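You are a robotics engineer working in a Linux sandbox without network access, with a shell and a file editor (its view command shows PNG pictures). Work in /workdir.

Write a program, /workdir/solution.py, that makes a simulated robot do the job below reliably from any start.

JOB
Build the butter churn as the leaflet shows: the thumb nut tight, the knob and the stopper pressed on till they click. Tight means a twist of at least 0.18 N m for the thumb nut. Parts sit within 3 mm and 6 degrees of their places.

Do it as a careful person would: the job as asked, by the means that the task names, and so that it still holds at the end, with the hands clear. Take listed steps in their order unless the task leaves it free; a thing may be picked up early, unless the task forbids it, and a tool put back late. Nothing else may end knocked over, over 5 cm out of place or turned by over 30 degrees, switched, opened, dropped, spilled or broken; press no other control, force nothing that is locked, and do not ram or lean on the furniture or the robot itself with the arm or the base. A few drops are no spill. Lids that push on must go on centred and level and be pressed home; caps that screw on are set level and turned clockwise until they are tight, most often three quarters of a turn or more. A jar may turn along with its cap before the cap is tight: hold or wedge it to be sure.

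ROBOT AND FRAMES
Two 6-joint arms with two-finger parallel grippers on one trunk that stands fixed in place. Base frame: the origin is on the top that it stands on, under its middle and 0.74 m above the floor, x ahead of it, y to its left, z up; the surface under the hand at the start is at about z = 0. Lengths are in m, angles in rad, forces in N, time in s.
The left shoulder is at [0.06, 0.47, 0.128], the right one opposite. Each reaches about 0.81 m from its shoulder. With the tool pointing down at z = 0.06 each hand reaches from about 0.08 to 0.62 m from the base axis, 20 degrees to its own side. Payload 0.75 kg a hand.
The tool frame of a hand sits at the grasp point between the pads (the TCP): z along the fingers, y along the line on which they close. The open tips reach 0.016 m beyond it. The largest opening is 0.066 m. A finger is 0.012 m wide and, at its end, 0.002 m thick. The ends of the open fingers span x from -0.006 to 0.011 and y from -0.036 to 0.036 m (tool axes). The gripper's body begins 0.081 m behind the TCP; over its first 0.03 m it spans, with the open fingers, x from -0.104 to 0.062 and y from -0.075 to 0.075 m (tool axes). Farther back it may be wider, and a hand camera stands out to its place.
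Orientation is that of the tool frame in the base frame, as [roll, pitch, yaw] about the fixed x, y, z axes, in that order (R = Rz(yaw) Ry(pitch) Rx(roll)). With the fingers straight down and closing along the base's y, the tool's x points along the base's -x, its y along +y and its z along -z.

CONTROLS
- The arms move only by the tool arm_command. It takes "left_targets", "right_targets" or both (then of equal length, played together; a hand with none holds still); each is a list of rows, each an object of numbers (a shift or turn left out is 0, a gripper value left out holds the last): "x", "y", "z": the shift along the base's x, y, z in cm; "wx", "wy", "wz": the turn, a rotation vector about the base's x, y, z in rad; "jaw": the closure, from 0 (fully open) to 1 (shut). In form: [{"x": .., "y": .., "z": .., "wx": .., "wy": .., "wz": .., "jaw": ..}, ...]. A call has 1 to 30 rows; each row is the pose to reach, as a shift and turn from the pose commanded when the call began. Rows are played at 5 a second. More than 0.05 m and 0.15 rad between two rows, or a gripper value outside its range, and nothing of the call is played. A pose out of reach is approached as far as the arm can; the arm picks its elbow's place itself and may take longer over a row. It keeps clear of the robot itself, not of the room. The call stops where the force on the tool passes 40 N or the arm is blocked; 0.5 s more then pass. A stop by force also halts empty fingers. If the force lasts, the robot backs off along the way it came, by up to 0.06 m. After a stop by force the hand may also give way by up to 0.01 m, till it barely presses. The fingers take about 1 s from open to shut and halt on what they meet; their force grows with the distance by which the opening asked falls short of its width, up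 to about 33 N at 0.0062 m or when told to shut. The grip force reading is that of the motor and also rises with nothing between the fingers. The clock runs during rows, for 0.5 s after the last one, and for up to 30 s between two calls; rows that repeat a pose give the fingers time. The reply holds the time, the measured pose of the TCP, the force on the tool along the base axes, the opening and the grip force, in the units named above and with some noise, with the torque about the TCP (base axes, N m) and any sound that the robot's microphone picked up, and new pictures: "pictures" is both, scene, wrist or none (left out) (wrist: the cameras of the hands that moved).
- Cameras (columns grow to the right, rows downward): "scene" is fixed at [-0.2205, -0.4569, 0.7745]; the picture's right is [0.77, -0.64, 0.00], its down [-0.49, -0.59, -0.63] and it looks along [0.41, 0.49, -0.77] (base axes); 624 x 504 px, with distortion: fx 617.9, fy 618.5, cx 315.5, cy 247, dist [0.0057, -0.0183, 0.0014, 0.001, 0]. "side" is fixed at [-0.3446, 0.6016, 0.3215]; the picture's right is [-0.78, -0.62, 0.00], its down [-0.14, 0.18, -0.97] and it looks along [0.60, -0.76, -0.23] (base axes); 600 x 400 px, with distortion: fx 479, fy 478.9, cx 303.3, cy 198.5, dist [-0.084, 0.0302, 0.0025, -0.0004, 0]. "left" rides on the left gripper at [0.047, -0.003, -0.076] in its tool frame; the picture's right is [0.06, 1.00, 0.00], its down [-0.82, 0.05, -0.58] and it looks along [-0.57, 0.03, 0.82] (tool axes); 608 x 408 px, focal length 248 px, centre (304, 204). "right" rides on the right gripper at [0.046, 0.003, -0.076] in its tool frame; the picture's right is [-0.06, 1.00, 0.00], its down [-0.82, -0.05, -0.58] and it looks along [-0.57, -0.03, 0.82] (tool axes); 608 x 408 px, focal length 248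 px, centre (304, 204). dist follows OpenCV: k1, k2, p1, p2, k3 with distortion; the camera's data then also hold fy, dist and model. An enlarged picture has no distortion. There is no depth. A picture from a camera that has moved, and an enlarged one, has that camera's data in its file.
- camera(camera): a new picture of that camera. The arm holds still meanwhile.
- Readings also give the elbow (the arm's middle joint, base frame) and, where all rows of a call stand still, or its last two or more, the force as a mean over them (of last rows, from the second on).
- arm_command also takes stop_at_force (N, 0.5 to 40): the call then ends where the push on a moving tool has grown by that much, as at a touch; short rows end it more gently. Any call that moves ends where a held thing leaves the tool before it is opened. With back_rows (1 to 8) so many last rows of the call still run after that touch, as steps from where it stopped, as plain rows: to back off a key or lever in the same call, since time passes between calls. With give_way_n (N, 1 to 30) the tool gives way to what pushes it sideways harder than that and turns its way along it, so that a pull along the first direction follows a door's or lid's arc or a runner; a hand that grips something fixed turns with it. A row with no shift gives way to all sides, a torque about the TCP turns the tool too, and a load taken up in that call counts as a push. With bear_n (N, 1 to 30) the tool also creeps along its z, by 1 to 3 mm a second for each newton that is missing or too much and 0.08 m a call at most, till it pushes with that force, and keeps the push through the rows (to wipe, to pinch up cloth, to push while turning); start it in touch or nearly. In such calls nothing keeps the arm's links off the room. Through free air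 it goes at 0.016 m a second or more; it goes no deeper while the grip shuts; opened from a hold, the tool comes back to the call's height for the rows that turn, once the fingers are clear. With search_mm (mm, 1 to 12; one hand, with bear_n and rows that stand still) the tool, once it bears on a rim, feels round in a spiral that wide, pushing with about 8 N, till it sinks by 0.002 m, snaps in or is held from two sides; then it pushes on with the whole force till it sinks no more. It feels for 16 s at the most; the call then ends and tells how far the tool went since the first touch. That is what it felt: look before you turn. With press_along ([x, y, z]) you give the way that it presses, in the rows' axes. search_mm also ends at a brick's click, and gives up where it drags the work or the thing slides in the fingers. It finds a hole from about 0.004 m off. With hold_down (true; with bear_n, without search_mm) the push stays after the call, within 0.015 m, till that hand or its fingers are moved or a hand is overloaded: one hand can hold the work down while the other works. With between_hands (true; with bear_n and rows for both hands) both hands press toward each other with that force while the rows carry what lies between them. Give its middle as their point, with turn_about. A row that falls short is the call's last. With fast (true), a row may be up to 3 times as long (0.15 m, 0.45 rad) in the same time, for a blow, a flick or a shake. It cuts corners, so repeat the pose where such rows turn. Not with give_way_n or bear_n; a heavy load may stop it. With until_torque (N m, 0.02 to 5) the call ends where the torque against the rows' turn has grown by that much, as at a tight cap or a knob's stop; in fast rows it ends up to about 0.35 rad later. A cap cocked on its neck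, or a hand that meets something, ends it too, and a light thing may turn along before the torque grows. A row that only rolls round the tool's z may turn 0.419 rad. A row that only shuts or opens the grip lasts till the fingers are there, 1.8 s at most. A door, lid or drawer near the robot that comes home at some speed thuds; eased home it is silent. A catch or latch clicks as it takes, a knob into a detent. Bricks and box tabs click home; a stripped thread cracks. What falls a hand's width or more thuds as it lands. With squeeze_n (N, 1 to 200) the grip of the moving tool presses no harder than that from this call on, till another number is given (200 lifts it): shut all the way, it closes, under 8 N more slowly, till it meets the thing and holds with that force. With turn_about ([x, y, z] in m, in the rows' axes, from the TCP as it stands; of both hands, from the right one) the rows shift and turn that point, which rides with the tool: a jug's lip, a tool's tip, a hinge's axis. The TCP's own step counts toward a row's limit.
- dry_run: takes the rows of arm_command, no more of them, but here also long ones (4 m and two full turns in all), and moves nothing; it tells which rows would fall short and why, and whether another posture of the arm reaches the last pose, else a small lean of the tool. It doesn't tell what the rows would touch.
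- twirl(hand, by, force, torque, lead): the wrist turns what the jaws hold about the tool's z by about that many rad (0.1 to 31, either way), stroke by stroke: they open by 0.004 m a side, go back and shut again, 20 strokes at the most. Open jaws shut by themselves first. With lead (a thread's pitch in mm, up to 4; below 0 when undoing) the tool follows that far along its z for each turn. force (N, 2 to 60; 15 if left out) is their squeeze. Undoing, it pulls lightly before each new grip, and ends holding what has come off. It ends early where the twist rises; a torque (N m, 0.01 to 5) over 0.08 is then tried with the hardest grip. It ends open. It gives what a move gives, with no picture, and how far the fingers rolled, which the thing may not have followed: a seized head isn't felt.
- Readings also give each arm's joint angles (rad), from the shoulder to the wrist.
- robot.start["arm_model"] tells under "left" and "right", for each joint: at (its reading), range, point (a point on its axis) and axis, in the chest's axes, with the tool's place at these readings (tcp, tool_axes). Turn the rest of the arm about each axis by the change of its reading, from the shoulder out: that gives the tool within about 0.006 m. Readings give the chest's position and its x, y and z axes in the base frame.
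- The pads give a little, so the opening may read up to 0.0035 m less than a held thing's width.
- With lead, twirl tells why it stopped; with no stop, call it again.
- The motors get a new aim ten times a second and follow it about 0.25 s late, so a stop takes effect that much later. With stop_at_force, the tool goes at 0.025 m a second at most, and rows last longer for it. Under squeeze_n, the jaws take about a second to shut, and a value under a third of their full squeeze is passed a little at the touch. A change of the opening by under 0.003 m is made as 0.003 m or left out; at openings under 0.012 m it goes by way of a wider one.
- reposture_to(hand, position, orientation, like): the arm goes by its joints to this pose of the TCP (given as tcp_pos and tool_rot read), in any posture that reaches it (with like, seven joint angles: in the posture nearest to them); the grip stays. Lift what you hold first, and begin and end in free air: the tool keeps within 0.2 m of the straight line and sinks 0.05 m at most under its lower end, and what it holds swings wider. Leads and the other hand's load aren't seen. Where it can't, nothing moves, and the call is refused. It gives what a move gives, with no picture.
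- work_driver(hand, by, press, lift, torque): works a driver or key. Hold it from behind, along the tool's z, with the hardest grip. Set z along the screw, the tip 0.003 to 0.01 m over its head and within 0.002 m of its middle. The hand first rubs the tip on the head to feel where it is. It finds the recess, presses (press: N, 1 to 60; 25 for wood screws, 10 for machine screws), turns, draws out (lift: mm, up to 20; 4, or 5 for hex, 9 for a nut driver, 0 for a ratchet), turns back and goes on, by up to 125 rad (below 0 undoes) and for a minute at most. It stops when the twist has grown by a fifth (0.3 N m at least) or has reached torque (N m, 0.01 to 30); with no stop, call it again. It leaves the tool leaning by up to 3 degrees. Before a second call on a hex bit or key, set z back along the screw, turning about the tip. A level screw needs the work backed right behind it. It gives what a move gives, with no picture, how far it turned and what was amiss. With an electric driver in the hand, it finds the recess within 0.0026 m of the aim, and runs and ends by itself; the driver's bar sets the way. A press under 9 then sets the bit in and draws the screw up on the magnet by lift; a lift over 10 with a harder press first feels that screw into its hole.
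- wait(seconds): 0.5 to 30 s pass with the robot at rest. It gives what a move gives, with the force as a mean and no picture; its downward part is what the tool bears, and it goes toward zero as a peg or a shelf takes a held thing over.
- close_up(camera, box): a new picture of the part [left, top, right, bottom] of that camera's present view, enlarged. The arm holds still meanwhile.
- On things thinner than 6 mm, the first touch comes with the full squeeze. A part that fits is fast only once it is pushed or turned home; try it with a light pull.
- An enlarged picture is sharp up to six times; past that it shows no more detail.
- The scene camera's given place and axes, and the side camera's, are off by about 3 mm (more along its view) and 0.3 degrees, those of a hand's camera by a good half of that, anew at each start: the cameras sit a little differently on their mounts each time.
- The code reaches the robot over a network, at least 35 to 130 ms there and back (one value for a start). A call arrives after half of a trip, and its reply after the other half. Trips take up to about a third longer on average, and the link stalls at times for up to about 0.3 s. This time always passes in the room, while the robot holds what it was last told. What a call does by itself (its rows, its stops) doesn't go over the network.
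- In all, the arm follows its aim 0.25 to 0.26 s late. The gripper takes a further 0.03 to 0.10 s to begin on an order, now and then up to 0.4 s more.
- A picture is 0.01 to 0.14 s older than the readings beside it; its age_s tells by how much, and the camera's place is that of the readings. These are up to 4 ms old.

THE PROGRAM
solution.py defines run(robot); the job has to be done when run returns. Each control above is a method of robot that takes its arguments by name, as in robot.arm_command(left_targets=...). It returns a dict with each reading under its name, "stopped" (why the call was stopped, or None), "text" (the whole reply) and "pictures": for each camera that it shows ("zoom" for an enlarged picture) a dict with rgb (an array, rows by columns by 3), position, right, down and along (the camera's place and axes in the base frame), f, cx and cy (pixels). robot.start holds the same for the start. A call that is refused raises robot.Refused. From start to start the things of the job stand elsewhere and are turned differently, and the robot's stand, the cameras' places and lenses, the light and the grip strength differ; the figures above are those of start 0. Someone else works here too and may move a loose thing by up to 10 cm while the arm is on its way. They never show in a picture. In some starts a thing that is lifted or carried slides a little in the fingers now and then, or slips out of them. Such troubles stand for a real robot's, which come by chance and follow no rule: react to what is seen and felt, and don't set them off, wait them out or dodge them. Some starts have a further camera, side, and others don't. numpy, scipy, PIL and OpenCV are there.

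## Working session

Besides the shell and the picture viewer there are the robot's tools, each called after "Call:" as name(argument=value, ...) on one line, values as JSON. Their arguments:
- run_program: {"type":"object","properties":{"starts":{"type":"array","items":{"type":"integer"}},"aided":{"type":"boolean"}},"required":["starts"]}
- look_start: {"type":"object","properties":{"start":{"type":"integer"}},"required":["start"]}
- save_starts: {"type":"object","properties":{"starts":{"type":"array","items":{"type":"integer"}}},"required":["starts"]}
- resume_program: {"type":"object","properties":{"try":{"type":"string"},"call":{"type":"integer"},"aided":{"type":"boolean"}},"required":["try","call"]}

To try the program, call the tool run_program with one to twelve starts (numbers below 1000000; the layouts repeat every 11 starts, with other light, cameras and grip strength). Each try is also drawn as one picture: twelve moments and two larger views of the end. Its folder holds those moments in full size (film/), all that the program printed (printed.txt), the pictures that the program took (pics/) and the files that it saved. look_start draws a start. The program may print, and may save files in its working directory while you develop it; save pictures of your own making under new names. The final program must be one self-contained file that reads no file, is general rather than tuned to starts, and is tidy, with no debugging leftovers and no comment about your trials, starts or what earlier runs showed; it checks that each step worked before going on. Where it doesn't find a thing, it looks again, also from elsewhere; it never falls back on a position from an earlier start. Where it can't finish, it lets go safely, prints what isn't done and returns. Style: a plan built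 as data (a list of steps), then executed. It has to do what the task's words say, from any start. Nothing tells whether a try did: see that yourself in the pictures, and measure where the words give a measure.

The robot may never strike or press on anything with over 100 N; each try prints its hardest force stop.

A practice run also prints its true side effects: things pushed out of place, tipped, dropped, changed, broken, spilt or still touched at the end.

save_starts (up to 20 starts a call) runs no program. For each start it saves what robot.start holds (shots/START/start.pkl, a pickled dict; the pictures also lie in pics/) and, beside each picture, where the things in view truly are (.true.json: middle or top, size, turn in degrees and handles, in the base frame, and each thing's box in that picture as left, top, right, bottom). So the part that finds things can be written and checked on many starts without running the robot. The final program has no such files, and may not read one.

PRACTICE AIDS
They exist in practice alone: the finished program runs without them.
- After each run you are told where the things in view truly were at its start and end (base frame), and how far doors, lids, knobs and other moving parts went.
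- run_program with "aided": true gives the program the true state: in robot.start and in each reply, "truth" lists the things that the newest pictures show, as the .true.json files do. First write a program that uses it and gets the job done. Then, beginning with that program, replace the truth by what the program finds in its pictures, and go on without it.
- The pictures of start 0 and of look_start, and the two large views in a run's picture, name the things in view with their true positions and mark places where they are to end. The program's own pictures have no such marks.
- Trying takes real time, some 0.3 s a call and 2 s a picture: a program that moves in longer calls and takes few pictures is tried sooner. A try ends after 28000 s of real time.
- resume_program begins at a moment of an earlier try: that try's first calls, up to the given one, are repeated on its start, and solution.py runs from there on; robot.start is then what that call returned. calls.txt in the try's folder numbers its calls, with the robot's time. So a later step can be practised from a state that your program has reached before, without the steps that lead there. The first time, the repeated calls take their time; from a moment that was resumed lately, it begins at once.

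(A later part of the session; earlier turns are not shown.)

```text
  File "solution.py", line 1607, in release
    thing.place(Snapshot(hand), self.seat(height))
                                ~~~~~~~~~^^^^^^^^
  File "solution.py", line 1490, in seat
    return pose(apply(self.guide.pose, [self.step.radius * MM, 0, height - self.guide.foot]), turn(UP * angle))
                      ^^^^^^^^^^^^^^^
  File "solution.py", line 808, in pose
    placed = self.frame.pose @ self.local
             ^^^^^^^^^^^^^^^
AttributeError: 'NoneType' object has no attribute 'pose'

end #442 t 554.5

start 1003: the program ran to its end; ended at 533 s after 442 calls; force stops 0; side effects: churn shaft is still touched; picture: runs/028_start1003/film.png
truly, at the start (base frame, m): churn pot middle [0.201, -0.04, 0.058], turned -78.0 degrees; churn shaft middle [0.277, -0.304, 0.081], turned -90.0 degrees; wooden dasher middle [0.253, 0.222, 0.016], turned -95.0 degrees; blue spacer middle [0.277, -0.194, 0.011], turned -90.0 degrees; wooden dasher middle [0.233, 0.128, 0.016], turned -95.0 degrees; churn lid middle [0.115, 0.212, 0.018], turned -95.0 degrees; white bush middle [0.222, -0.249, 0.014], turned -90.0 degrees; red crank middle [0.095, -0.244, 0.016], turned -90.0 degrees; steel washer middle [0.154, -0.311, 0.016], turned -90.0 degrees; green stopper middle [0.141, 0.112, 0.016], turned -95.0 degrees; thumb nut middle [0.157, -0.244, 0.012], turned -90.0 degrees; black knob middle [0.162, -0.187, 0.021], turned -90.0 degrees; napkin middle [0.315, 0.443, 0.02], its own corners [[0.324, 0.457, 0.001], [0.218, 0.387, 0.003], [0.215, 0.483, 0.008], [0.319, 0.418, 0.054]], 19% lying open; shaft tray middle [0.187, -0.249, 0.011], turned -90.0 degrees; churn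 leaflet middle [0.459, -0.034, 0.133], turned -86.0 degrees
truly, at the end (base frame, m): churn pot middle [0.201, -0.04, 0.058], turned -78.0 degrees; churn shaft middle [0.276, -0.304, 0.119], turned -89.0 degrees; wooden dasher middle [0.249, 0.227, 0.016], turned -94.0 degrees; blue spacer middle [0.279, -0.196, 0.011], turned -83.0 degrees; wooden dasher middle [0.231, 0.128, 0.016], turned -94.0 degrees; churn lid middle [0.12, 0.216, 0.018], turned -95.0 degrees; white bush middle [0.216, -0.314, 0.014], turned -86.0 degrees; red crank middle [0.094, -0.242, 0.016], turned -91.0 degrees; steel washer middle [0.166, -0.299, 0.006], turned -71.0 degrees; green stopper middle [0.141, 0.112, 0.016], turned -95.0 degrees; thumb nut middle [0.157, -0.244, 0.012], turned -91.0 degrees; black knob middle [0.142, -0.219, 0.015], turned 145.0 degrees; shaft tray middle [0.186, -0.249, 0.011], turned -90.0 degrees; dasher tray middle [0.168, 0.182, 0.007], turned -95.0 degrees; napkin middle [0.315, 0.443, 0.02], its own corners [[0.324, 0.457, 0.001], [0.218, 0.387, 0.003], [0.215, 0.483, 0.008], [0.319, 0.418, 0.054]], 19% lying open; churn leaflet middle [0.459, -0.034, 0.133], turned -86.0 degrees
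SETBACK first lower dasher 52 the left hand has no clear way to [ 0.228 -0.042  0.226]
DROP spacer from [ 282. -180.   98.] to ([0.277, -0.194, 0.011], 0, -82.0)
RETAKEN spacer [60. 18.  0.] try 0
SETBACK first upper dasher 125 the left hand has no clear way to [ 0.231 -0.043  0.226]
SETBACK first lid 147 the left hand has no clear way to [ 0.232 -0.043  0.23 ]
DROP bush from [ 219. -318.  149.] to ([0.22, -0.312, 0.014], 0, -86.0)
RETAKEN bush [120.  18.   0.] try 0
SETBACK first stopper 231 the left hand has no clear way to [ 0.231 -0.044  0.222]
DROP crank from [ 130. -142.  128.] to ([0.121, -0.179, 0.022], 9, -77.0)
RETAKEN crank [20. 18.  0.] try 0
DROP washer from [ 174. -291.  128.] to ([0.166, -0.299, 0.01], 28, -70.0)
DROP nut from [ 158. -237.   86.] to ([0.158, -0.244, 0.012], 0, -91.0)
RETAKEN nut [80.  0.  0.] try 0
DROP knob from [ 168. -189.  114.] to ([0.143, -0.219, 0.015], 88, 145.0)
DROP shaft from [ 278. -306.  167.] to ([0.276, -0.305, 0.081], 0, -89.0)
RETAKEN shaft [30.  0.  0.] try 0
end #442 t None

start 1004: the program ran to its end; ended at 133 s after 109 calls; force stops 0; side effects: none; picture: runs/028_start1004/film.png
truly, at the start (base frame, m): churn pot middle [0.17, -0.044, 0.058], turned -74.0 degrees; churn shaft middle [0.255, -0.327, 0.081], turned -95.0 degrees; wooden dasher middle [0.243, 0.233, 0.016], turned -91.0 degrees; blue spacer middle [0.265, -0.218, 0.011], turned -95.0 degrees; wooden dasher middle [0.229, 0.137, 0.016], turned -91.0 degrees; churn lid middle [0.106, 0.212, 0.018], turned -91.0 degrees; white bush middle [0.205, -0.268, 0.014], turned -95.0 degrees; red crank middle [0.079, -0.252, 0.016], turned -95.0 degrees; steel washer middle [0.133, -0.323, 0.016], turned -95.0 degrees;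 green stopper middle [0.139, 0.114, 0.016], turned -91.0 degrees; thumb nut middle [0.141, -0.257, 0.012], turned -95.0 degrees; black knob middle [0.151, -0.2, 0.021], turned -95.0 degrees; napkin middle [0.315, 0.443, 0.02], its own corners [[0.324, 0.457, 0.001], [0.218, 0.387, 0.003], [0.215, 0.483, 0.008], [0.319, 0.418, 0.054]], 19% lying open; shaft tray middle [0.17, -0.264, 0.011], turned -95.0 degrees; churn leaflet middle [0.481, -0.033, 0.133], turned -83.0 degrees; dasher tray middle [0.16, 0.186, 0.007], turned -91.0 degrees
truly, at the end (base frame, m): churn pot middle [0.2, -0.042, 0.058], turned -75.0 degrees; churn shaft middle [0.255, -0.327, 0.081], turned -95.0 degrees; wooden dasher middle [0.24, 0.234, 0.016], turned -91.0 degrees; blue spacer middle [0.263, -0.105, 0.007], turned -52.0 degrees; wooden dasher middle [0.229, 0.137, 0.016], turned -91.0 degrees; churn lid middle [0.106, 0.212, 0.018], turned -91.0 degrees; white bush middle [0.205, -0.268, 0.014], turned -95.0 degrees; red crank middle [0.079, -0.252, 0.016], turned -95.0 degrees; steel washer middle [0.133, -0.323, 0.016], turned -95.0 degrees; green stopper middle [0.139, 0.114, 0.016], turned -91.0 degrees; thumb nut middle [0.141, -0.257, 0.012], turned -95.0 degrees; black knob middle [0.151, -0.2, 0.021], turned -95.0 degrees; dasher tray middle [0.16, 0.186, 0.007], turned -91.0 degrees; napkin middle [0.315, 0.443, 0.02], its own corners [[0.324, 0.457, 0.001], [0.218, 0.387, 0.003], [0.215, 0.483, 0.008], [0.319, 0.418, 0.054]], 19% lying open; churn leaflet middle [0.481, -0.033, 0.133], turned -83.0 degrees; shaft tray middle [0.17, -0.264, 0.011], turned -95.0 degrees
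SETBACK first lower dasher 43 the left hand has no clear way to [ 0.191 -0.039  0.225]
SLIDE right [163. -39. 116.] [33.  0.  0.]
DROP spacer from [261. -89. 162.] to ([0.263, -0.105, 0.007], 0, -52.0)
MISSING ['spacer']
Traceback (most recent call last):
  File "solution.py", line 2037, in run
    try: RESUME(robot) if RESUME else _run(robot)
         ~~~~~~^^^^^^^
  File "solution.py", line 2077, in experiment
    if not hand.held: task.take()
                      ~~~~~~~~~^^
  File "solution.py", line 1440, in take
    self.hover_over_part(over + 25 * MM)
    ~~~~~~~~~~~~~~~~~~~~^^^^^^^^^^^^^^^^
  File "solution.py", line 1418, in hover_over_part
    if thing.frame is None and not bench.search(hand, [thing], POT_LOOKOUTS):
                                   ~~~~~~~~~~~~^^^^^^^^^^^^^^^^^^^^^^^^^^^^^
  File "solution.py", line 1234, in search
    things = [thing for thing in things if not self.pick_out(hand, views, thing)]
                                               ~~~~~~~~~~~~~^^^^^^^^^^^^^^^^^^^^
  File "solution.py", line 1198, in pick_out
    for placed in self.likely_places(views, thing)[:3]:
                  ~~~~~~~~~~~~~~~~~~^^^^^^^^^^^^^^
  File "solution.py", line 1185, in likely_places
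    for fit in locate(view, thing.shape, guess, span, 6 * MM, 2 * DEG, np.pi, self.blinds(view, thing), int(span / 0.025)):
                                                                              ~~~~~~~~~~~^^^^^^^^^^^^^
  File "solution.py", line 1120, in blinds
    anchor = apply(camera, thing.centre) if others and thing in self.stack and not alone else None
                           ^^^^^^^^^^^^
  File "solution.py", line 813, in centre
    return apply(self.pose, self.shape.face)
                 ^^^^^^^^^
  File "solution.py", line 808, in pose
    placed = self.frame.pose @ self.local
             ^^^^^^^^^^^^^^^
AttributeError: 'NoneType' object has no attribute 'pose'

end #109 t None

start 1005: the program ran to its end; ended at 503 s after 472 calls; force stops 0; side effects: none; picture: runs/028_start1005/film.png
truly, at the start (base frame, m): churn pot middle [0.196, -0.047, 0.058], turned -100.0 degrees; churn shaft middle [0.256, -0.321, 0.081], turned -92.0 degrees; wooden dasher middle [0.257, 0.24, 0.016], turned -89.0 degrees; blue spacer middle [0.26, -0.211, 0.011], turned -92.0 degrees; wooden dasher middle [0.246, 0.144, 0.016], turned -89.0 degrees; churn lid middle [0.12, 0.215, 0.018], turned -89.0 degrees; white bush middle [0.203, -0.264, 0.014], turned -92.0 degrees; red crank middle [0.076, -0.255, 0.016], turned -92.0 degrees; steel washer middle [0.134, -0.323, 0.016], turned -92.0 degrees; green stopper middle [0.157, 0.119, 0.016], turned -89.0 degrees; thumb nut middle [0.138, -0.257, 0.012], turned -92.0 degrees; black knob middle [0.146, -0.2, 0.021], turned -92.0 degrees; napkin middle [0.315, 0.443, 0.02], its own corners [[0.324, 0.457, 0.001], [0.218, 0.387, 0.003], [0.215, 0.483, 0.008], [0.319, 0.418, 0.054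]], 19% lying open; shaft tray middle [0.168, -0.263, 0.011], turned -92.0 degrees; churn leaflet middle [0.48, -0.058, 0.133], turned -88.0 degrees; dasher tray middle [0.176, 0.191, 0.007], turned -89.0 degrees
truly, at the end (base frame, m): churn pot middle [0.196, -0.047, 0.058], turned -100.0 degrees; churn shaft middle [0.258, -0.336, 0.081], turned -95.0 degrees; wooden dasher middle [0.257, 0.24, 0.016], turned -88.0 degrees; blue spacer middle [0.258, -0.215, 0.011], turned -93.0 degrees; wooden dasher middle [0.245, 0.143, 0.016], turned -89.0 degrees; churn lid middle [0.12, 0.216, 0.018], turned -90.0 degrees; white bush middle [0.203, -0.273, 0.014], turned -94.0 degrees; red crank middle [0.078, -0.26, 0.016], turned -95.0 degrees; steel washer middle [0.164, -0.33, 0.006], turned -92.0 degrees; green stopper middle [0.157, 0.12, 0.016], turned -89.0 degrees; thumb nut middle [0.193, -0.198, 0.012], turned -54.0 degrees; black knob middle [0.147, -0.208, 0.021], turned -100.0 degrees; shaft tray middle [0.169, -0.27, 0.011], turned -94.0 degrees; dasher tray middle [0.176, 0.191, 0.007], turned -89.0 degrees; napkin middle [0.315, 0.443, 0.02], its own corners [[0.324, 0.457, 0.001], [0.218, 0.387, 0.003], [0.215, 0.483, 0.008], [0.319, 0.418, 0.054]], 19% lying open; churn leaflet middle [0.48, -0.058, 0.133], turned -88.0 degrees
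SETBACK first lower dasher 48 the left hand has no clear way to [ 0.228 -0.05   0.225]
DROP spacer from [ 265. -132.  146.] to ([0.254, -0.126, 0.007], 0, -89.0)
RETAKEN spacer [-100.   24.    0.] try 0
SETBACK first upper dasher 123 the left hand has no clear way to [ 0.226 -0.05   0.226]
SETBACK first lid 143 the left hand has no clear way to [ 0.228 -0.05   0.23 ]
DROP bush from [ 208. -237.   85.] to ([0.206, -0.269, 0.014], 0, -97.0)
RETAKEN bush [120.  18.   0.] try 0
SETBACK first stopper 221 the left hand has no clear way to [ 0.228 -0.051  0.224]
DROP crank from [ 104. -170.  117.] to ([0.092, -0.22, 0.016], 0, -85.0)
RETAKEN crank [20. 24.  0.] try 0
SETBACK crank 284 the right arm fell short: out of reach
RETAKEN crank [20. 24.  0.] try 1
SETBACK crank 289 the right arm fell short: out of reach
RETAKEN crank [20. 24.  0.] try 2
SETBACK crank 297 the right arm fell short: out of reach
DROP washer from [ 136. -312.   70.] to ([0.135, -0.33, 0.016], 0, -94.0)
RETAKEN washer [80. 18.  0.] try 0
DROP nut from [ 147. -214.   98.] to ([0.193, -0.198, 0.012], 180, -54.0)
DROP knob from [ 153. -197.  119.] to ([0.149, -0.21, 0.021], 0, -101.0)
RETAKEN knob [20. 18.  0.] try 0
SETBACK first shaft 470 the shaft is no longer under the hand
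end #472 t 502.9

start 1006: the program ran to its end; ended at 510 s after 514 calls; force stops 0; side effects: none; picture: runs/028_start1006/film.png
truly, at the start (base frame, m): churn pot middle [0.202, -0.045, 0.058], turned -81.0 degrees; churn shaft middle [0.275, -0.311, 0.081], turned -92.0 degrees; wooden dasher middle [0.255, 0.23, 0.016], turned -90.0 degrees; blue spacer middle [0.279, -0.201, 0.011], turned -92.0 degrees; wooden dasher middle [0.243, 0.134, 0.016], turned -90.0 degrees; churn lid middle [0.118, 0.207, 0.018], turned -90.0 degrees; white bush middle [0.222, -0.254, 0.014], turned -92.0 degrees; red crank middle [0.096, -0.245, 0.016], turned -92.0 degrees; steel washer middle [0.153, -0.314, 0.016], turned -92.0 degrees; green stopper middle [0.153, 0.11, 0.016], turned -90.0 degrees; thumb nut middle [0.158, -0.247, 0.012], turned -92.0 degrees; black knob middle [0.165, -0.19, 0.021], turned -92.0 degrees; napkin middle [0.315, 0.443, 0.02], its own corners [[0.324, 0.457, 0.001], [0.218, 0.387, 0.003], [0.215, 0.483, 0.008], [0.319, 0.418, 0.054]], 19% lying open; shaft tray middle [0.187, -0.253, 0.011], turned -92.0 degrees; churn leaflet middle [0.453, -0.022, 0.133], turned -93.0 degrees; dasher tray middle [0.173, 0.182, 0.007], turned -90.0 degrees
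truly, at the end (base frame, m): churn pot middle [0.202, -0.045, 0.058], turned -81.0 degrees; churn shaft middle [0.278, -0.315, 0.081], turned -92.0 degrees; wooden dasher middle [0.253, 0.232, 0.016], turned -89.0 degrees; blue spacer middle [0.281, -0.205, 0.011], turned -89.0 degrees; wooden dasher middle [0.242, 0.134, 0.016], turned -90.0 degrees; churn lid middle [0.119, 0.208, 0.018], turned -90.0 degrees; white bush middle [0.245, -0.126, 0.013], turned -111.0 degrees; red crank middle [0.14, -0.137, 0.022], turned -68.0 degrees; steel washer middle [0.184, -0.316, 0.006], turned -98.0 degrees; green stopper middle [0.153, 0.11, 0.016], turned -89.0 degrees; thumb nut middle [0.156, -0.251, 0.012], turned -77.0 degrees; black knob middle [0.161, -0.133, 0.011], turned -163.0 degrees; shaft tray middle [0.19, -0.257, 0.011], turned -92.0 degrees; dasher tray middle [0.173, 0.182, 0.007], turned -90.0 degrees; napkin middle [0.315, 0.443, 0.02], its own corners [[0.324, 0.457, 0.001], [0.218, 0.387, 0.003], [0.215, 0.483, 0.008], [0.319, 0.418, 0.054]], 19% lying open; churn leaflet middle [0.453, -0.022, 0.133], turned -93.0 degrees
SETBACK first lower dasher 49 the left hand has no clear way to [ 0.237 -0.048  0.225]
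DROP spacer from [ 283. -210.   75.] to ([0.28, -0.201, 0.011], 0, -86.0)
RETAKEN spacer [80. 18.  0.] try 0
SETBACK first upper dasher 118 the left hand has no clear way to [ 0.24  -0.046  0.225]
SETBACK first lid 140 the left hand has no clear way to [ 0.242 -0.046  0.23 ]
DROP bush from [ 247. -118.  166.] to ([0.245, -0.126, 0.013], 66, -111.0)
SETBACK first stopper 201 the left hand has no clear way to [ 0.241 -0.046  0.224]
DROP crank from [ 143. -117.  151.] to ([0.139, -0.138, 0.023], 19, -71.0)
DROP washer from [ 159. -322.   89.] to ([0.151, -0.315, 0.016], 0, -94.0)
RETAKEN washer [40. 18.  0.] try 0
DROP nut from [ 195. -176.  192.] to ([0.191, -0.178, 0.012], 0, -74.0)
RETAKEN nut [40.  0.  0.] try 0
DROP knob from [ 204. -143.  209.] to ([0.161, -0.133, 0.011], 88, -163.0)
MISSING ['shaft']
SETBACK first shaft 513 the shaft isn't found
end #514 t 509.7

start 1007: the program ran to its end; ended at 479 s after 418 calls; force stops 1, the hardest at 48 N; side effects: none; picture: runs/028_start1007/film.png
truly, at the start (base frame, m): churn pot middle [0.195, -0.045, 0.058], turned -70.0 degrees; churn shaft middle [0.26, -0.314, 0.081], turned -89.0 degrees; wooden dasher middle [0.242, 0.242, 0.016], turned -89.0 degrees; blue spacer middle [0.257, -0.204, 0.011], turned -89.0 degrees; wooden dasher middle [0.232, 0.145, 0.016], turned -89.0 degrees; churn lid middle [0.106, 0.216, 0.018], turned -89.0 degrees; white bush middle [0.204, -0.261, 0.014], turned -89.0 degrees; red crank middle [0.077, -0.26, 0.016], turned -89.0 degrees; steel washer middle [0.138, -0.324, 0.016], turned -89.0 degrees; green stopper middle [0.142, 0.12, 0.016], turned -89.0 degrees; thumb nut middle [0.139, -0.257, 0.012], turned -89.0 degrees; black knob middle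 [0.142, -0.2, 0.021], turned -89.0 degrees; napkin middle [0.315, 0.443, 0.02], its own corners [[0.324, 0.457, 0.001], [0.218, 0.387, 0.003], [0.215, 0.483, 0.008], [0.319, 0.418, 0.054]], 19% lying open; shaft tray middle [0.169, -0.262, 0.011], turned -89.0 degrees; churn leaflet middle [0.464, -0.069, 0.133], turned -99.0 degrees
truly, at the end (base frame, m): churn pot middle [0.195, -0.045, 0.058], turned -70.0 degrees; churn shaft middle [0.264, -0.324, 0.081], turned -83.0 degrees; wooden dasher middle [0.242, 0.242, 0.016], turned -88.0 degrees; blue spacer middle [0.262, -0.21, 0.011], turned -80.0 degrees; wooden dasher middle [0.23, 0.148, 0.016], turned -89.0 degrees; churn lid middle [0.105, 0.216, 0.018], turned -89.0 degrees; white bush middle [0.206, -0.264, 0.014], turned -99.0 degrees; red crank middle [0.081, -0.264, 0.016], turned -90.0 degrees; steel washer middle [0.168, -0.328, 0.006], turned -88.0 degrees; green stopper middle [0.142, 0.12, 0.016], turned -89.0 degrees; thumb nut middle [0.141, -0.26, 0.012], turned -83.0 degrees; black knob middle [0.137, -0.209, 0.015], turned -48.0 degrees; shaft tray middle [0.172, -0.265, 0.011], turned -90.0 degrees; dasher tray middle [0.161, 0.192, 0.007], turned -89.0 degrees; napkin middle [0.315, 0.443, 0.02], its own corners [[0.324, 0.457, 0.001], [0.218, 0.387, 0.003], [0.215, 0.483, 0.008], [0.319, 0.418, 0.054]], 19% lying open; churn leaflet middle [0.464, -0.069, 0.133], turned -99.0 degrees
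SETBACK first lower dasher 41 the left hand has no clear way to [ 0.231 -0.049  0.225]
DROP spacer from [ 262. -208.   87.] to ([0.255, -0.204, 0.011], 0, -81.0)
RETAKEN spacer [60. 18.  0.] try 0
SETBACK first upper dasher 111 the left hand has no clear way to [ 0.233 -0.052  0.226]
SETBACK first lid 132 the left hand has no clear way to [ 0.234 -0.052  0.229]
DROP bush from [ 216. -184.  122.] to ([0.214, -0.222, 0.014], 0, -100.0)
RETAKEN bush [20. 18.  0.] try 0
SETBACK bush 181 the right arm fell short: stopped in row 8 (right hand): the force on the tool passed its limit at 48 N (the readings are from after the stop); the commanded pose is now the measured one
RETAKEN bush [20. 18.  0.] try 1
SETBACK first stopper 203 the left hand has no clear way to [ 0.233 -0.053  0.223]
DROP crank from [  80. -233.   69.] to ([0.078, -0.259, 0.016], 0, -87.0)
RETAKEN crank [25. 18.  3.] try 0
DROP washer from [ 143. -321.  116.] to ([0.139, -0.324, 0.016], 0, -91.0)
RETAKEN washer [40. 18.  0.] try 0
DROP nut from [ 145. -239.   82.] to ([0.145, -0.257, 0.012], 0, -85.0)
RETAKEN nut [60.  0.  0.] try 0
DROP knob from [ 169. -161.  147.] to ([0.137, -0.209, 0.015], 88, -48.0)
SETBACK first shaft 417 the shaft isn't found
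end #418 t 479.1

start 1008: the program ran to its end; ended at 506 s after 520 calls; force stops 5, the hardest at 58 N; side effects: none; picture: runs/028_start1008/film.png
truly, at the start (base frame, m): churn pot middle [0.202, -0.053, 0.058], turned -84.0 degrees; churn shaft middle [0.257, -0.328, 0.081], turned -93.0 degrees; wooden dasher middle [0.255, 0.23, 0.016], turned -90.0 degrees; blue spacer middle [0.262, -0.218, 0.011], turned -93.0 degrees; wooden dasher middle [0.243, 0.134, 0.016], turned -90.0 degrees; churn lid middle [0.118, 0.207, 0.018], turned -90.0 degrees; white bush middle [0.205, -0.27, 0.014], turned -93.0 degrees; red crank middle [0.078, -0.26, 0.016], turned -93.0 degrees; steel washer middle [0.135, -0.329, 0.016], turned -93.0 degrees; green stopper middle [0.153, 0.11, 0.016], turned -90.0 degrees; thumb nut middle [0.14, -0.262, 0.012], turned -93.0 degrees; black knob middle [0.148, -0.205, 0.021], turned -93.0 degrees; napkin middle [0.315, 0.443, 0.02], its own corners [[0.324, 0.457, 0.001], [0.218, 0.387, 0.003], [0.215, 0.483, 0.008], [0.319, 0.418, 0.054]], 19% lying open; shaft tray middle [0.17, -0.269, 0.011], turned -93.0 degrees; churn leaflet middle [0.457, -0.077, 0.133], turned -90.0 degrees
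truly, at the end (base frame, m): churn pot middle [0.202, -0.053, 0.058], turned -84.0 degrees; churn shaft middle [0.255, -0.333, 0.081], turned -100.0 degrees; wooden dasher middle [0.254, 0.231, 0.016], turned -90.0 degrees; blue spacer middle [0.252, -0.156, 0.011], turned -28.0 degrees; wooden dasher middle [0.243, 0.134, 0.016], turned -90.0 degrees; churn lid middle [0.118, 0.207, 0.018], turned -90.0 degrees; white bush middle [0.237, -0.347, 0.014], turned -156.0 degrees; red crank middle [0.077, -0.259, 0.016], turned -93.0 degrees; steel washer middle [0.197, -0.179, 0.01], turned -118.0 degrees; green stopper middle [0.153, 0.111, 0.016], turned -89.0 degrees; thumb nut middle [0.14, -0.263, 0.012], turned -86.0 degrees; black knob middle [0.141, -0.218, 0.015], turned -46.0 degrees; shaft tray middle [0.17, -0.269, 0.011], turned -93.0 degrees; dasher tray middle [0.173, 0.182, 0.007], turned -90.0 degrees; napkin middle [0.315, 0.443, 0.02], its own corners [[0.324, 0.457, 0.001], [0.218, 0.387, 0.003], [0.215, 0.483, 0.008], [0.319, 0.418, 0.054]], 19% lying open; churn leaflet middle [0.457, -0.077, 0.133], turned -90.0 degrees
SETBACK first lower dasher 43 the left hand has no clear way to [ 0.214 -0.043  0.226]
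DROP spacer from [ 273. -142.  132.] to ([0.252, -0.156, 0.011], 90, -28.0)
SETBACK first upper dasher 87 the left hand has no clear way to [ 0.217 -0.043  0.225]
SETBACK first lid 107 the left hand has no clear way to [ 0.217 -0.043  0.229]
DROP bush from [ 230. -200.  113.] to ([0.216, -0.233, 0.014], 0, -104.0)
RETAKEN bush [20. 18.  0.] try 0
SETBACK bush 157 the right arm fell short: stopped in row 7 (right hand): the force on the tool passed its limit at 52 N (the readings are from after the stop); the commanded pose is now the measured one
RETAKEN bush [20. 18.  0.] try 1
SETBACK bush 162 the right arm fell short: stopped in row 6 (right hand): the force on the tool passed its limit at 47 N (the readings are from after the stop); the commanded pose is now the measured one
RETAKEN bush [20. 18.  0.] try 2
SETBACK bush 170 the right arm fell short: stopped in row 6 (right hand): the force on the tool passed its limit at 54 N (the readings are from after the stop); the commanded pose is now the measured one
SETBACK first stopper 190 the left hand has no clear way to [ 0.216 -0.045  0.225]
DROP crank from [  91. -232.   60.] to ([0.079, -0.258, 0.016], 0, -92.0)
RETAKEN crank [25. 24.  3.] try 0
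SETBACK crank 254 the right arm fell short: out of reach
RETAKEN crank [25. 24.  3.] try 1
SETBACK crank 259 the right arm fell short: out of reach
RETAKEN crank [25. 24.  3.] try 2
SETBACK crank 267 the right arm fell short: out of reach
DROP washer from [ 214. -150.  152.] to ([0.197, -0.179, 0.01], 31, -119.0)
DROP nut from [ 164. -212.   93.] to ([0.149, -0.241, 0.012], 0, -86.0)
RETAKEN nut [-80.   0.   0.] try 0
DROP knob from [ 178. -168.  134.] to ([0.141, -0.218, 0.015], 88, -46.0)
MISSING ['shaft']
SETBACK first shaft 519 the shaft isn't found
end #520 t 505.7

start 1009: the program ran to its end; ended at 365 s after 322 calls; force stops 5, the hardest at 52 N; side effects: none; picture: runs/028_start1009/film.png
truly, at the start (base frame, m): churn pot middle [0.17, -0.037, 0.058], turned -115.0 degrees; churn shaft middle [0.262, -0.311, 0.081], turned -92.0 degrees; wooden dasher middle [0.238, 0.238, 0.016], turned -90.0 degrees; blue spacer middle [0.265, -0.201, 0.011], turned -92.0 degrees; wooden dasher middle [0.226, 0.142, 0.016], turned -90.0 degrees; churn lid middle [0.101, 0.215, 0.018], turned -90.0 degrees; white bush middle [0.208, -0.255, 0.014], turned -92.0 degrees; red crank middle [0.082, -0.246, 0.016], turned -92.0 degrees; steel washer middle [0.14, -0.314, 0.016], turned -92.0 degrees; green stopper middle [0.136, 0.118, 0.016], turned -90.0 degrees; thumb nut middle [0.144, -0.248, 0.012], turned -92.0 degrees; black knob middle [0.15, -0.191, 0.021], turned -92.0 degrees; napkin middle [0.315, 0.443, 0.02], its own corners [[0.324, 0.457, 0.001], [0.218, 0.387, 0.003], [0.215, 0.483, 0.008], [0.319, 0.418, 0.054]], 19% lying open; shaft tray middle [0.173, -0.254, 0.011], turned -92.0 degrees; spice box middle [0.306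, 0.397, -0.165], turned -90.0 degrees; churn leaflet middle [0.451, -0.037, 0.133], turned -84.0 degrees
truly, at the end (base frame, m): churn pot middle [0.197, -0.037, 0.058], turned -115.0 degrees; churn shaft middle [0.26, -0.312, 0.081], turned -94.0 degrees; wooden dasher middle [0.237, 0.238, 0.016], turned -90.0 degrees; blue spacer middle [0.264, -0.202, 0.011], turned -87.0 degrees; wooden dasher middle [0.226, 0.143, 0.016], turned -89.0 degrees; churn lid middle [0.1, 0.216, 0.018], turned -89.0 degrees; white bush middle [0.24, -0.276, 0.014], turned -44.0 degrees; red crank middle [0.079, -0.248, 0.016], turned -92.0 degrees; steel washer middle [0.207, -0.138, 0.002], turned 61.0 degrees; green stopper middle [0.137, 0.119, 0.016], turned -89.0 degrees; thumb nut middle [0.143, -0.248, 0.012], turned -92.0 degrees; black knob middle [0.149, -0.191, 0.021], turned -92.0 degrees; dasher tray middle [0.156, 0.19, 0.007], turned -90.0 degrees; churn leaflet middle [0.451, -0.037, 0.133], turned -84.0 degrees; napkin middle [0.315, 0.443, 0.02], its own corners [[0.324, 0.457, 0.001], [0.218, 0.387, 0.003], [0.215, 0.483, 0.008], [0.319, 0.418, 0.054]], 19% lying open; shaft tray middle [0.172, -0.254, 0.011], turned -92.0 degrees
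is now the measured one
RETAKEN bush [-40.  18.   0.] try 1
SETBACK bush 201 the right arm fell short: stopped in row 5 (right hand): the force on the tool passed its limit at 52 N (the readings are from after the stop); the commanded pose is now the measured one
RETAKEN bush [-40.  18.   0.] try 2
SETBACK bush 209 the right arm fell short: stopped in row 5 (right hand): the force on the tool passed its limit at 47 N (the readings are from after the stop); the commanded pose is now the measured one
SETBACK first stopper 229 the left hand has no clear way to [ 0.221 -0.03   0.225]
DROP crank from [ 109. -169.  100.] to ([0.095, -0.211, 0.016], 0, -83.0)
RETAKEN crank [20. 24.  0.] try 0
DROP washer from [ 234. -117.  202.] to ([0.207, -0.138, 0.002], 180, 61.0)
MISSING ['washer']
Traceback (most recent call last):
  File "solution.py", line 2037, in run
    try: RESUME(robot) if RESUME else _run(robot)
         ~~~~~~^^^^^^^
  File "solution.py", line 2077, in experiment
    if not hand.held: task.take()
                      ~~~~~~~~~^^
  File "solution.py", line 1440, in take
    self.hover_over_part(over + 25 * MM)
    ~~~~~~~~~~~~~~~~~~~~^^^^^^^^^^^^^^^^
  File "solution.py", line 1418, in hover_over_part
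    if thing.frame is None and not bench.search(hand, [thing], POT_LOOKOUTS):
                                   ~~~~~~~~~~~~^^^^^^^^^^^^^^^^^^^^^^^^^^^^^
  File "solution.py", line 1234, in search
    things = [thing for thing in things if not self.pick_out(hand, views, thing)]
                                               ~~~~~~~~~~~~~^^^^^^^^^^^^^^^^^^^^
  File "solution.py", line 1198, in pick_out
    for placed in self.likely_places(views, thing)[:3]:
                  ~~~~~~~~~~~~~~~~~~^^^^^^^^^^^^^^
  File "solution.py", line 1185, in likely_places
    for fit in locate(view, thing.shape, guess, span, 6 * MM, 2 * DEG, np.pi, self.blinds(view, thing), int(span / 0.025)):
                                                                              ~~~~~~~~~~~^^^^^^^^^^^^^
  File "solution.py", line 1120, in blinds
    anchor = apply(camera, thing.centre) if others and thing in self.stack and not alone else None
                           ^^^^^^^^^^^^
  File "solution.py", line 813, in centre
    return apply(self.pose, self.shape.face)
                 ^^^^^^^^^
  File "solution.py", line 808, in pose
    placed = self.frame.pose @ self.local
             ^^^^^^^^^^^^^^^
AttributeError: 'NoneType' object has no attribute 'pose'

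end #322 t None

start 1010: the program ran to its end; ended at 681 s after 656 calls; force stops 6, the hardest at 49 N; side effects: churn shaft is still touched; picture: runs/028_start1010/film.png
truly, at the start (base frame, m): churn pot middle [0.198, -0.051, 0.058], turned -91.0 degrees; churn shaft middle [0.263, -0.306, 0.081], turned -88.0 degrees; wooden dasher middle [0.256, 0.233, 0.016], turned -92.0 degrees; blue spacer middle [0.26, -0.196, 0.011], turned -88.0 degrees; wooden dasher middle [0.24, 0.137, 0.016], turned -92.0 degrees; churn lid middle [0.118, 0.215, 0.018], turned -92.0 degrees; white bush middle [0.206, -0.252, 0.014], turned -88.0 degrees; red crank middle [0.079, -0.252, 0.016], turned -88.0 degrees; steel washer middle [0.141, -0.316, 0.016], turned -88.0 degrees; green stopper middle [0.149, 0.117, 0.016], turned -92.0 degrees; thumb nut middle [0.141, -0.249, 0.012], turned -88.0 degrees; black knob middle [0.145, -0.192, 0.021], turned -88.0 degrees; churn leaflet middle [0.484, -0.052, 0.133], turned -94.0 degrees; dasher tray middle [0.172, 0.188, 0.007], turned -92.0 degrees; shaft tray middle [0.171, -0.253, 0.011], turned -88.0 degrees
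truly, at the end (base frame, m): churn pot middle [0.198, -0.051, 0.058], turned -91.0 degrees; churn shaft middle [0.261, -0.302, 0.119], turned -99.0 degrees; wooden dasher middle [0.253, 0.235, 0.016], turned -92.0 degrees; blue spacer middle [0.253, -0.194, 0.011], turned -81.0 degrees; wooden dasher middle [0.238, 0.138, 0.016], turned -92.0 degrees; churn lid middle [0.117, 0.215, 0.018], turned -93.0 degrees; white bush middle [0.229, -0.294, 0.014], turned -81.0 degrees; red crank middle [0.094, -0.161, 0.013], turned -82.0 degrees; steel washer middle [0.135, -0.316, 0.016], turned -89.0 degrees; green stopper middle [0.148, 0.116, 0.016], turned -93.0 degrees; thumb nut middle [0.165, -0.183, 0.012], turned -72.0 degrees; black knob middle [0.137, -0.195, 0.021], turned -81.0 degrees; shaft tray middle [0.165, -0.253, 0.011], turned -89.0 degrees; dasher tray middle [0.172, 0.188, 0.007], turned -92.0 degrees; napkin middle [0.315, 0.443, 0.02], its own corners [[0.324, 0.457, 0.001], [0.218, 0.387, 0.003], [0.215, 0.483, 0.008], [0.319, 0.418, 0.054]], 19% lying open; churn leaflet middle [0.484, -0.052, 0.133], turned -94.0 degrees
SETBACK first lower dasher 52 the left hand has no clear way to [ 0.23  -0.046  0.225]
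DROP spacer from [ 264. -211.   71.] to ([0.258, -0.197, 0.011], 0, -80.0)
RETAKEN spacer [0. 0. 0.] try 0
SETBACK first upper dasher 125 the left hand has no clear way to [ 0.229 -0.046  0.226]
SETBACK first lid 152 the left hand has no clear way to [ 0.228 -0.046  0.23 ]
DROP bush from [ 237. -174.  134.] to ([0.229, -0.183, 0.014], 0, -107.0)
RETAKEN bush [-40.  18.   0.] try 0
SETBACK bush 206 the right arm fell short: stopped in row 5 (right hand): the force on the tool passed its limit at 49 N (the readings are from after the stop); the commanded pose is now the measured one
RETAKEN bush [-40.  18.   0.] try 1
SETBACK bush 211 the right arm fell short: stopped in row 5 (right hand): the force on the tool passed its limit at 45 N (the readings are from after the stop); the commanded pose is now the measured one
RETAKEN bush [-40.  18.   0.] try 2
SETBACK bush 219 the right arm fell short: stopped in row 5 (right hand): the force on the tool passed its limit at 47 N (the readings are from after the stop); the commanded pose is now the measured one
SETBACK first stopper 241 the left hand has no clear way to [ 0.228 -0.046  0.225]
DROP crank from [ 143. -131.  141.] to ([0.099, -0.162, 0.013], 174, -82.0)
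SETBACK first washer 291 the right arm fell short: stopped in row 4 (right hand): the force on the tool passed its limit at 44 N (the readings are from after the stop); the commanded pose is now the measured one
DROP nut from [ 184. -179.  193.] to ([0.166, -0.184, 0.012], 180, -73.0)
DROP knob from [ 154. -206.  162.] to ([0.137, -0.194, 0.021], 0, -81.0)
RETAKEN knob [ 0. 18.  0.] try 0
DROP shaft from [ 267. -319.  160.] to ([0.259, -0.303, 0.081], 5, -98.0)
SETBACK shaft 479 the shaft isn't found
SETBACK shaft 556 the shaft isn't found
RETAKEN shaft [30.  0.  0.] try 2
end #656 t None

start 1011: the program ran to its end; ended at 97 s after 101 calls; force stops 0; side effects: none; picture: runs/028_start1011/film.png
truly, at the start (base frame, m): churn pot middle [0.185, -0.053, 0.058], turned -92.0 degrees; churn shaft middle [0.272, -0.304, 0.081], turned -89.0 degrees; wooden dasher middle [0.248, 0.23, 0.016], turned -91.0 degrees; blue spacer middle [0.27, -0.194, 0.011], turned -89.0 degrees; wooden dasher middle [0.234, 0.134, 0.016], turned -91.0 degrees; churn lid middle [0.11, 0.21, 0.018], turned -91.0 degrees; white bush middle [0.216, -0.25, 0.014], turned -89.0 degrees; red crank middle [0.089, -0.248, 0.016], turned -89.0 degrees; steel washer middle [0.151, -0.313, 0.016], turned -89.0 degrees; green stopper middle [0.143, 0.112, 0.016], turned -91.0 degrees; thumb nut middle [0.151, -0.246, 0.012], turned -89.0 degrees; black knob middle [0.155, -0.189, 0.021], turned -89.0 degrees; churn leaflet middle [0.453, -0.044, 0.133], turned -94.0 degrees; dasher tray middle [0.165, 0.184, 0.007], turned -91.0 degrees; shaft tray middle [0.181, -0.25, 0.011], turned -89.0 degrees
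truly, at the end (base frame, m): churn pot middle [0.185, -0.053, 0.058], turned -92.0 degrees; churn shaft middle [0.272, -0.304, 0.081], turned -89.0 degrees; wooden dasher middle [0.247, 0.228, 0.016], turned -91.0 degrees; blue spacer middle [0.254, -0.11, 0.007], turned -47.0 degrees; wooden dasher middle [0.234, 0.134, 0.016], turned -91.0 degrees; churn lid middle [0.11, 0.21, 0.018], turned -91.0 degrees; white bush middle [0.216, -0.25, 0.014], turned -89.0 degrees; red crank middle [0.089, -0.248, 0.016], turned -89.0 degrees; steel washer middle [0.151, -0.313, 0.016], turned -89.0 degrees; green stopper middle [0.143, 0.112, 0.016], turned -91.0 degrees; thumb nut middle [0.151, -0.246, 0.012], turned -89.0 degrees; black knob middle [0.155, -0.189, 0.021], turned -89.0 degrees; dasher tray middle [0.165, 0.184, 0.007], turned -91.0 degrees; churn leaflet middle [0.453, -0.044, 0.133], turned -94.0 degrees; napkin middle [0.315, 0.443, 0.02], its own corners [[0.324, 0.457, 0.001], [0.218, 0.387, 0.003], [0.215, 0.483, 0.008], [0.319, 0.418, 0.054]], 19% lying open; shaft tray middle [0.181, -0.25, 0.011], turned -89.0 degrees
SETBACK first lower dasher 53 the left hand has no clear way to [ 0.217 -0.056  0.224]
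DROP spacer from [ 253. -100.  164.] to ([0.254, -0.11, 0.007], 0, -47.0)
MISSING ['spacer']
Traceback (most recent call last):
  File "solution.py", line 2037, in run
    try: RESUME(robot) if RESUME else _run(robot)
         ~~~~~~^^^^^^^
  File "solution.py", line 2077, in experiment
    if not hand.held: task.take()
                      ~~~~~~~~~^^
  File "solution.py", line 1440, in take
    self.hover_over_part(over + 25 * MM)
    ~~~~~~~~~~~~~~~~~~~~^^^^^^^^^^^^^^^^
  File "solution.py", line 1418, in hover_over_part
    if thing.frame is None and not bench.search(hand, [thing], POT_LOOKOUTS):
                                   ~~~~~~~~~~~~^^^^^^^^^^^^^^^^^^^^^^^^^^^^^
  File "solution.py", line 1234, in search
    things = [thing for thing in things if not self.pick_out(hand, views, thing)]
                                               ~~~~~~~~~~~~~^^^^^^^^^^^^^^^^^^^^
  File "solution.py", line 1198, in pick_out
    for placed in self.likely_places(views, thing)[:3]:
                  ~~~~~~~~~~~~~~~~~~^^^^^^^^^^^^^^
  File "solution.py", line 1185, in likely_places
    for fit in locate(view, thing.shape, guess, span, 6 * MM, 2 * DEG, np.pi, self.blinds(view, thing), int(span / 0.025)):
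                                                                              ~~~~~~~~~~~^^^^^^^^^^^^^
  File "solution.py", line 1120, in blinds
    anchor = apply(camera, thing.centre) if others and thing in self.stack and not alone else None
                           ^^^^^^^^^^^^
  File "solution.py", line 813, in centre
    return apply(self.pose, self.shape.face)
                 ^^^^^^^^^
  File "solution.py", line 808, in pose
    placed = self.frame.pose @ self.local
             ^^^^^^^^^^^^^^^
AttributeError: 'NoneType' object has no attribute 'pose'

end #101 t None
```

```bash
cd /workdir; cat slides.py; timeout 550 python3 slides.py 22 23 24 25 26 27 2>&1 | cut -c1-160 | tail -50
```

```text
exec(open('/workdir/dev.py').read())
import collections
TIPS={s.part:s.grip.tips for s in PLAN if isinstance(s,Step)}; first=collections.defaultdict(list)
for run in range(20,27):
  for d in sorted(glob.glob(f'runs/{run:03d}_start*')):
    st=int(d.split('start')[1]); G=collections.defaultdict(lambda:collections.defaultdict(list)); out=[]
    for f in log(run,st)['fits']:
        if f['held'] and f['count']: G[f['name']][f['n']].append(f)
    for name,g in G.items():
        seq=[]
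        for n in sorted(g)[:3]:
            f=max(g[n],key=lambda f:f['score']-.03*(f is not g[n][0])); T=inverse(f['pose'])@f['mount']
            seq.append((apply(T,[.0025,0,.016])[2]/MM,T[2,:3]))
        first[name].append(seq[0][0])
        for a,b in zip(seq,seq[1:]):
            ang=np.arccos(min(a[1]@b[1],1))/DEG
            if (abs(b[0]-a[0])>1.5 or ang>5) and name!='knob': out.append(f"{name} {a[0]:.1f}->{b[0]:.1f} {ang:.0f}deg")
        if seq[0][0]-TIPS[name]>4 and name!='crank': out.append(f"{name} first {seq[0][0]:.1f}/{TIPS[name]}")
    if out: print(run,st,'; '.join(out))
    _L.clear()
for k,v in first.items(): print(k,TIPS[k],'height',SHAPES[k.split()[-1]].height/MM,np.percentile(v,[5,50,95]).round(1))
20 209 crank 5.5->4.7 6deg
21 307 lower dasher 14.2->17.2 4deg
21 311 nut 6.7->8.3 1deg
22 401 upper dasher 17.2->22.6 2deg
22 402 crank 4.9->3.7 6deg
22 403 shaft 100.1->102.6 0deg
22 405 lower dasher 14.6->19.0 4deg; crank 6.6->6.7 6deg
22 406 lower dasher 15.5->23.8 6deg
23 501 crank 6.2->6.7 17deg
24 600 upper dasher 14.9->18.4 2deg
24 602 shaft 101.6->103.8 0deg
24 603 lower dasher 15.1->19.7 5deg; crank 7.0->5.4 2deg; crank 5.4->5.9 5deg
24 607 crank 4.9->3.3 0deg
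25 701 washer -3.1->-2.7 5deg
25 709 lower dasher 15.8->19.4 2deg
26 801 crank 6.1->-0.9 25deg
26 803 crank 3.9->3.4 5deg
26 804 crank 5.4->5.6 16deg
26 806 lower dasher 14.7->17.2 0deg
26 808 crank 4.4->3.9 8deg
shaft 100 height 154.0 [ 97.8  98.8 100.6]
lower dasher 15.5 height 24.0 [13.9 14.8 16.3]
spacer 4 height 14.0 [2.2 3.4 5.1]
upper dasher 15.5 height 24.0 [14.1 15.4 16.9]
lid 19.5 height 28.0 [18.  18.9 19.9]
bush 13 height 20.0 [11.2 12.4 13.9]
stopper 14 height 24.0 [11.8 13.6 15.6]
crank 3 height 23.5 [3.8 5.9 7.9]
washer -2 height 3.0 [-3.5 -2.4 -1.1]
nut 5.5 height 15.0 [4.  5.1 6.8]
knob 14 height 34.0 [12.4 13.9 15.2]
```

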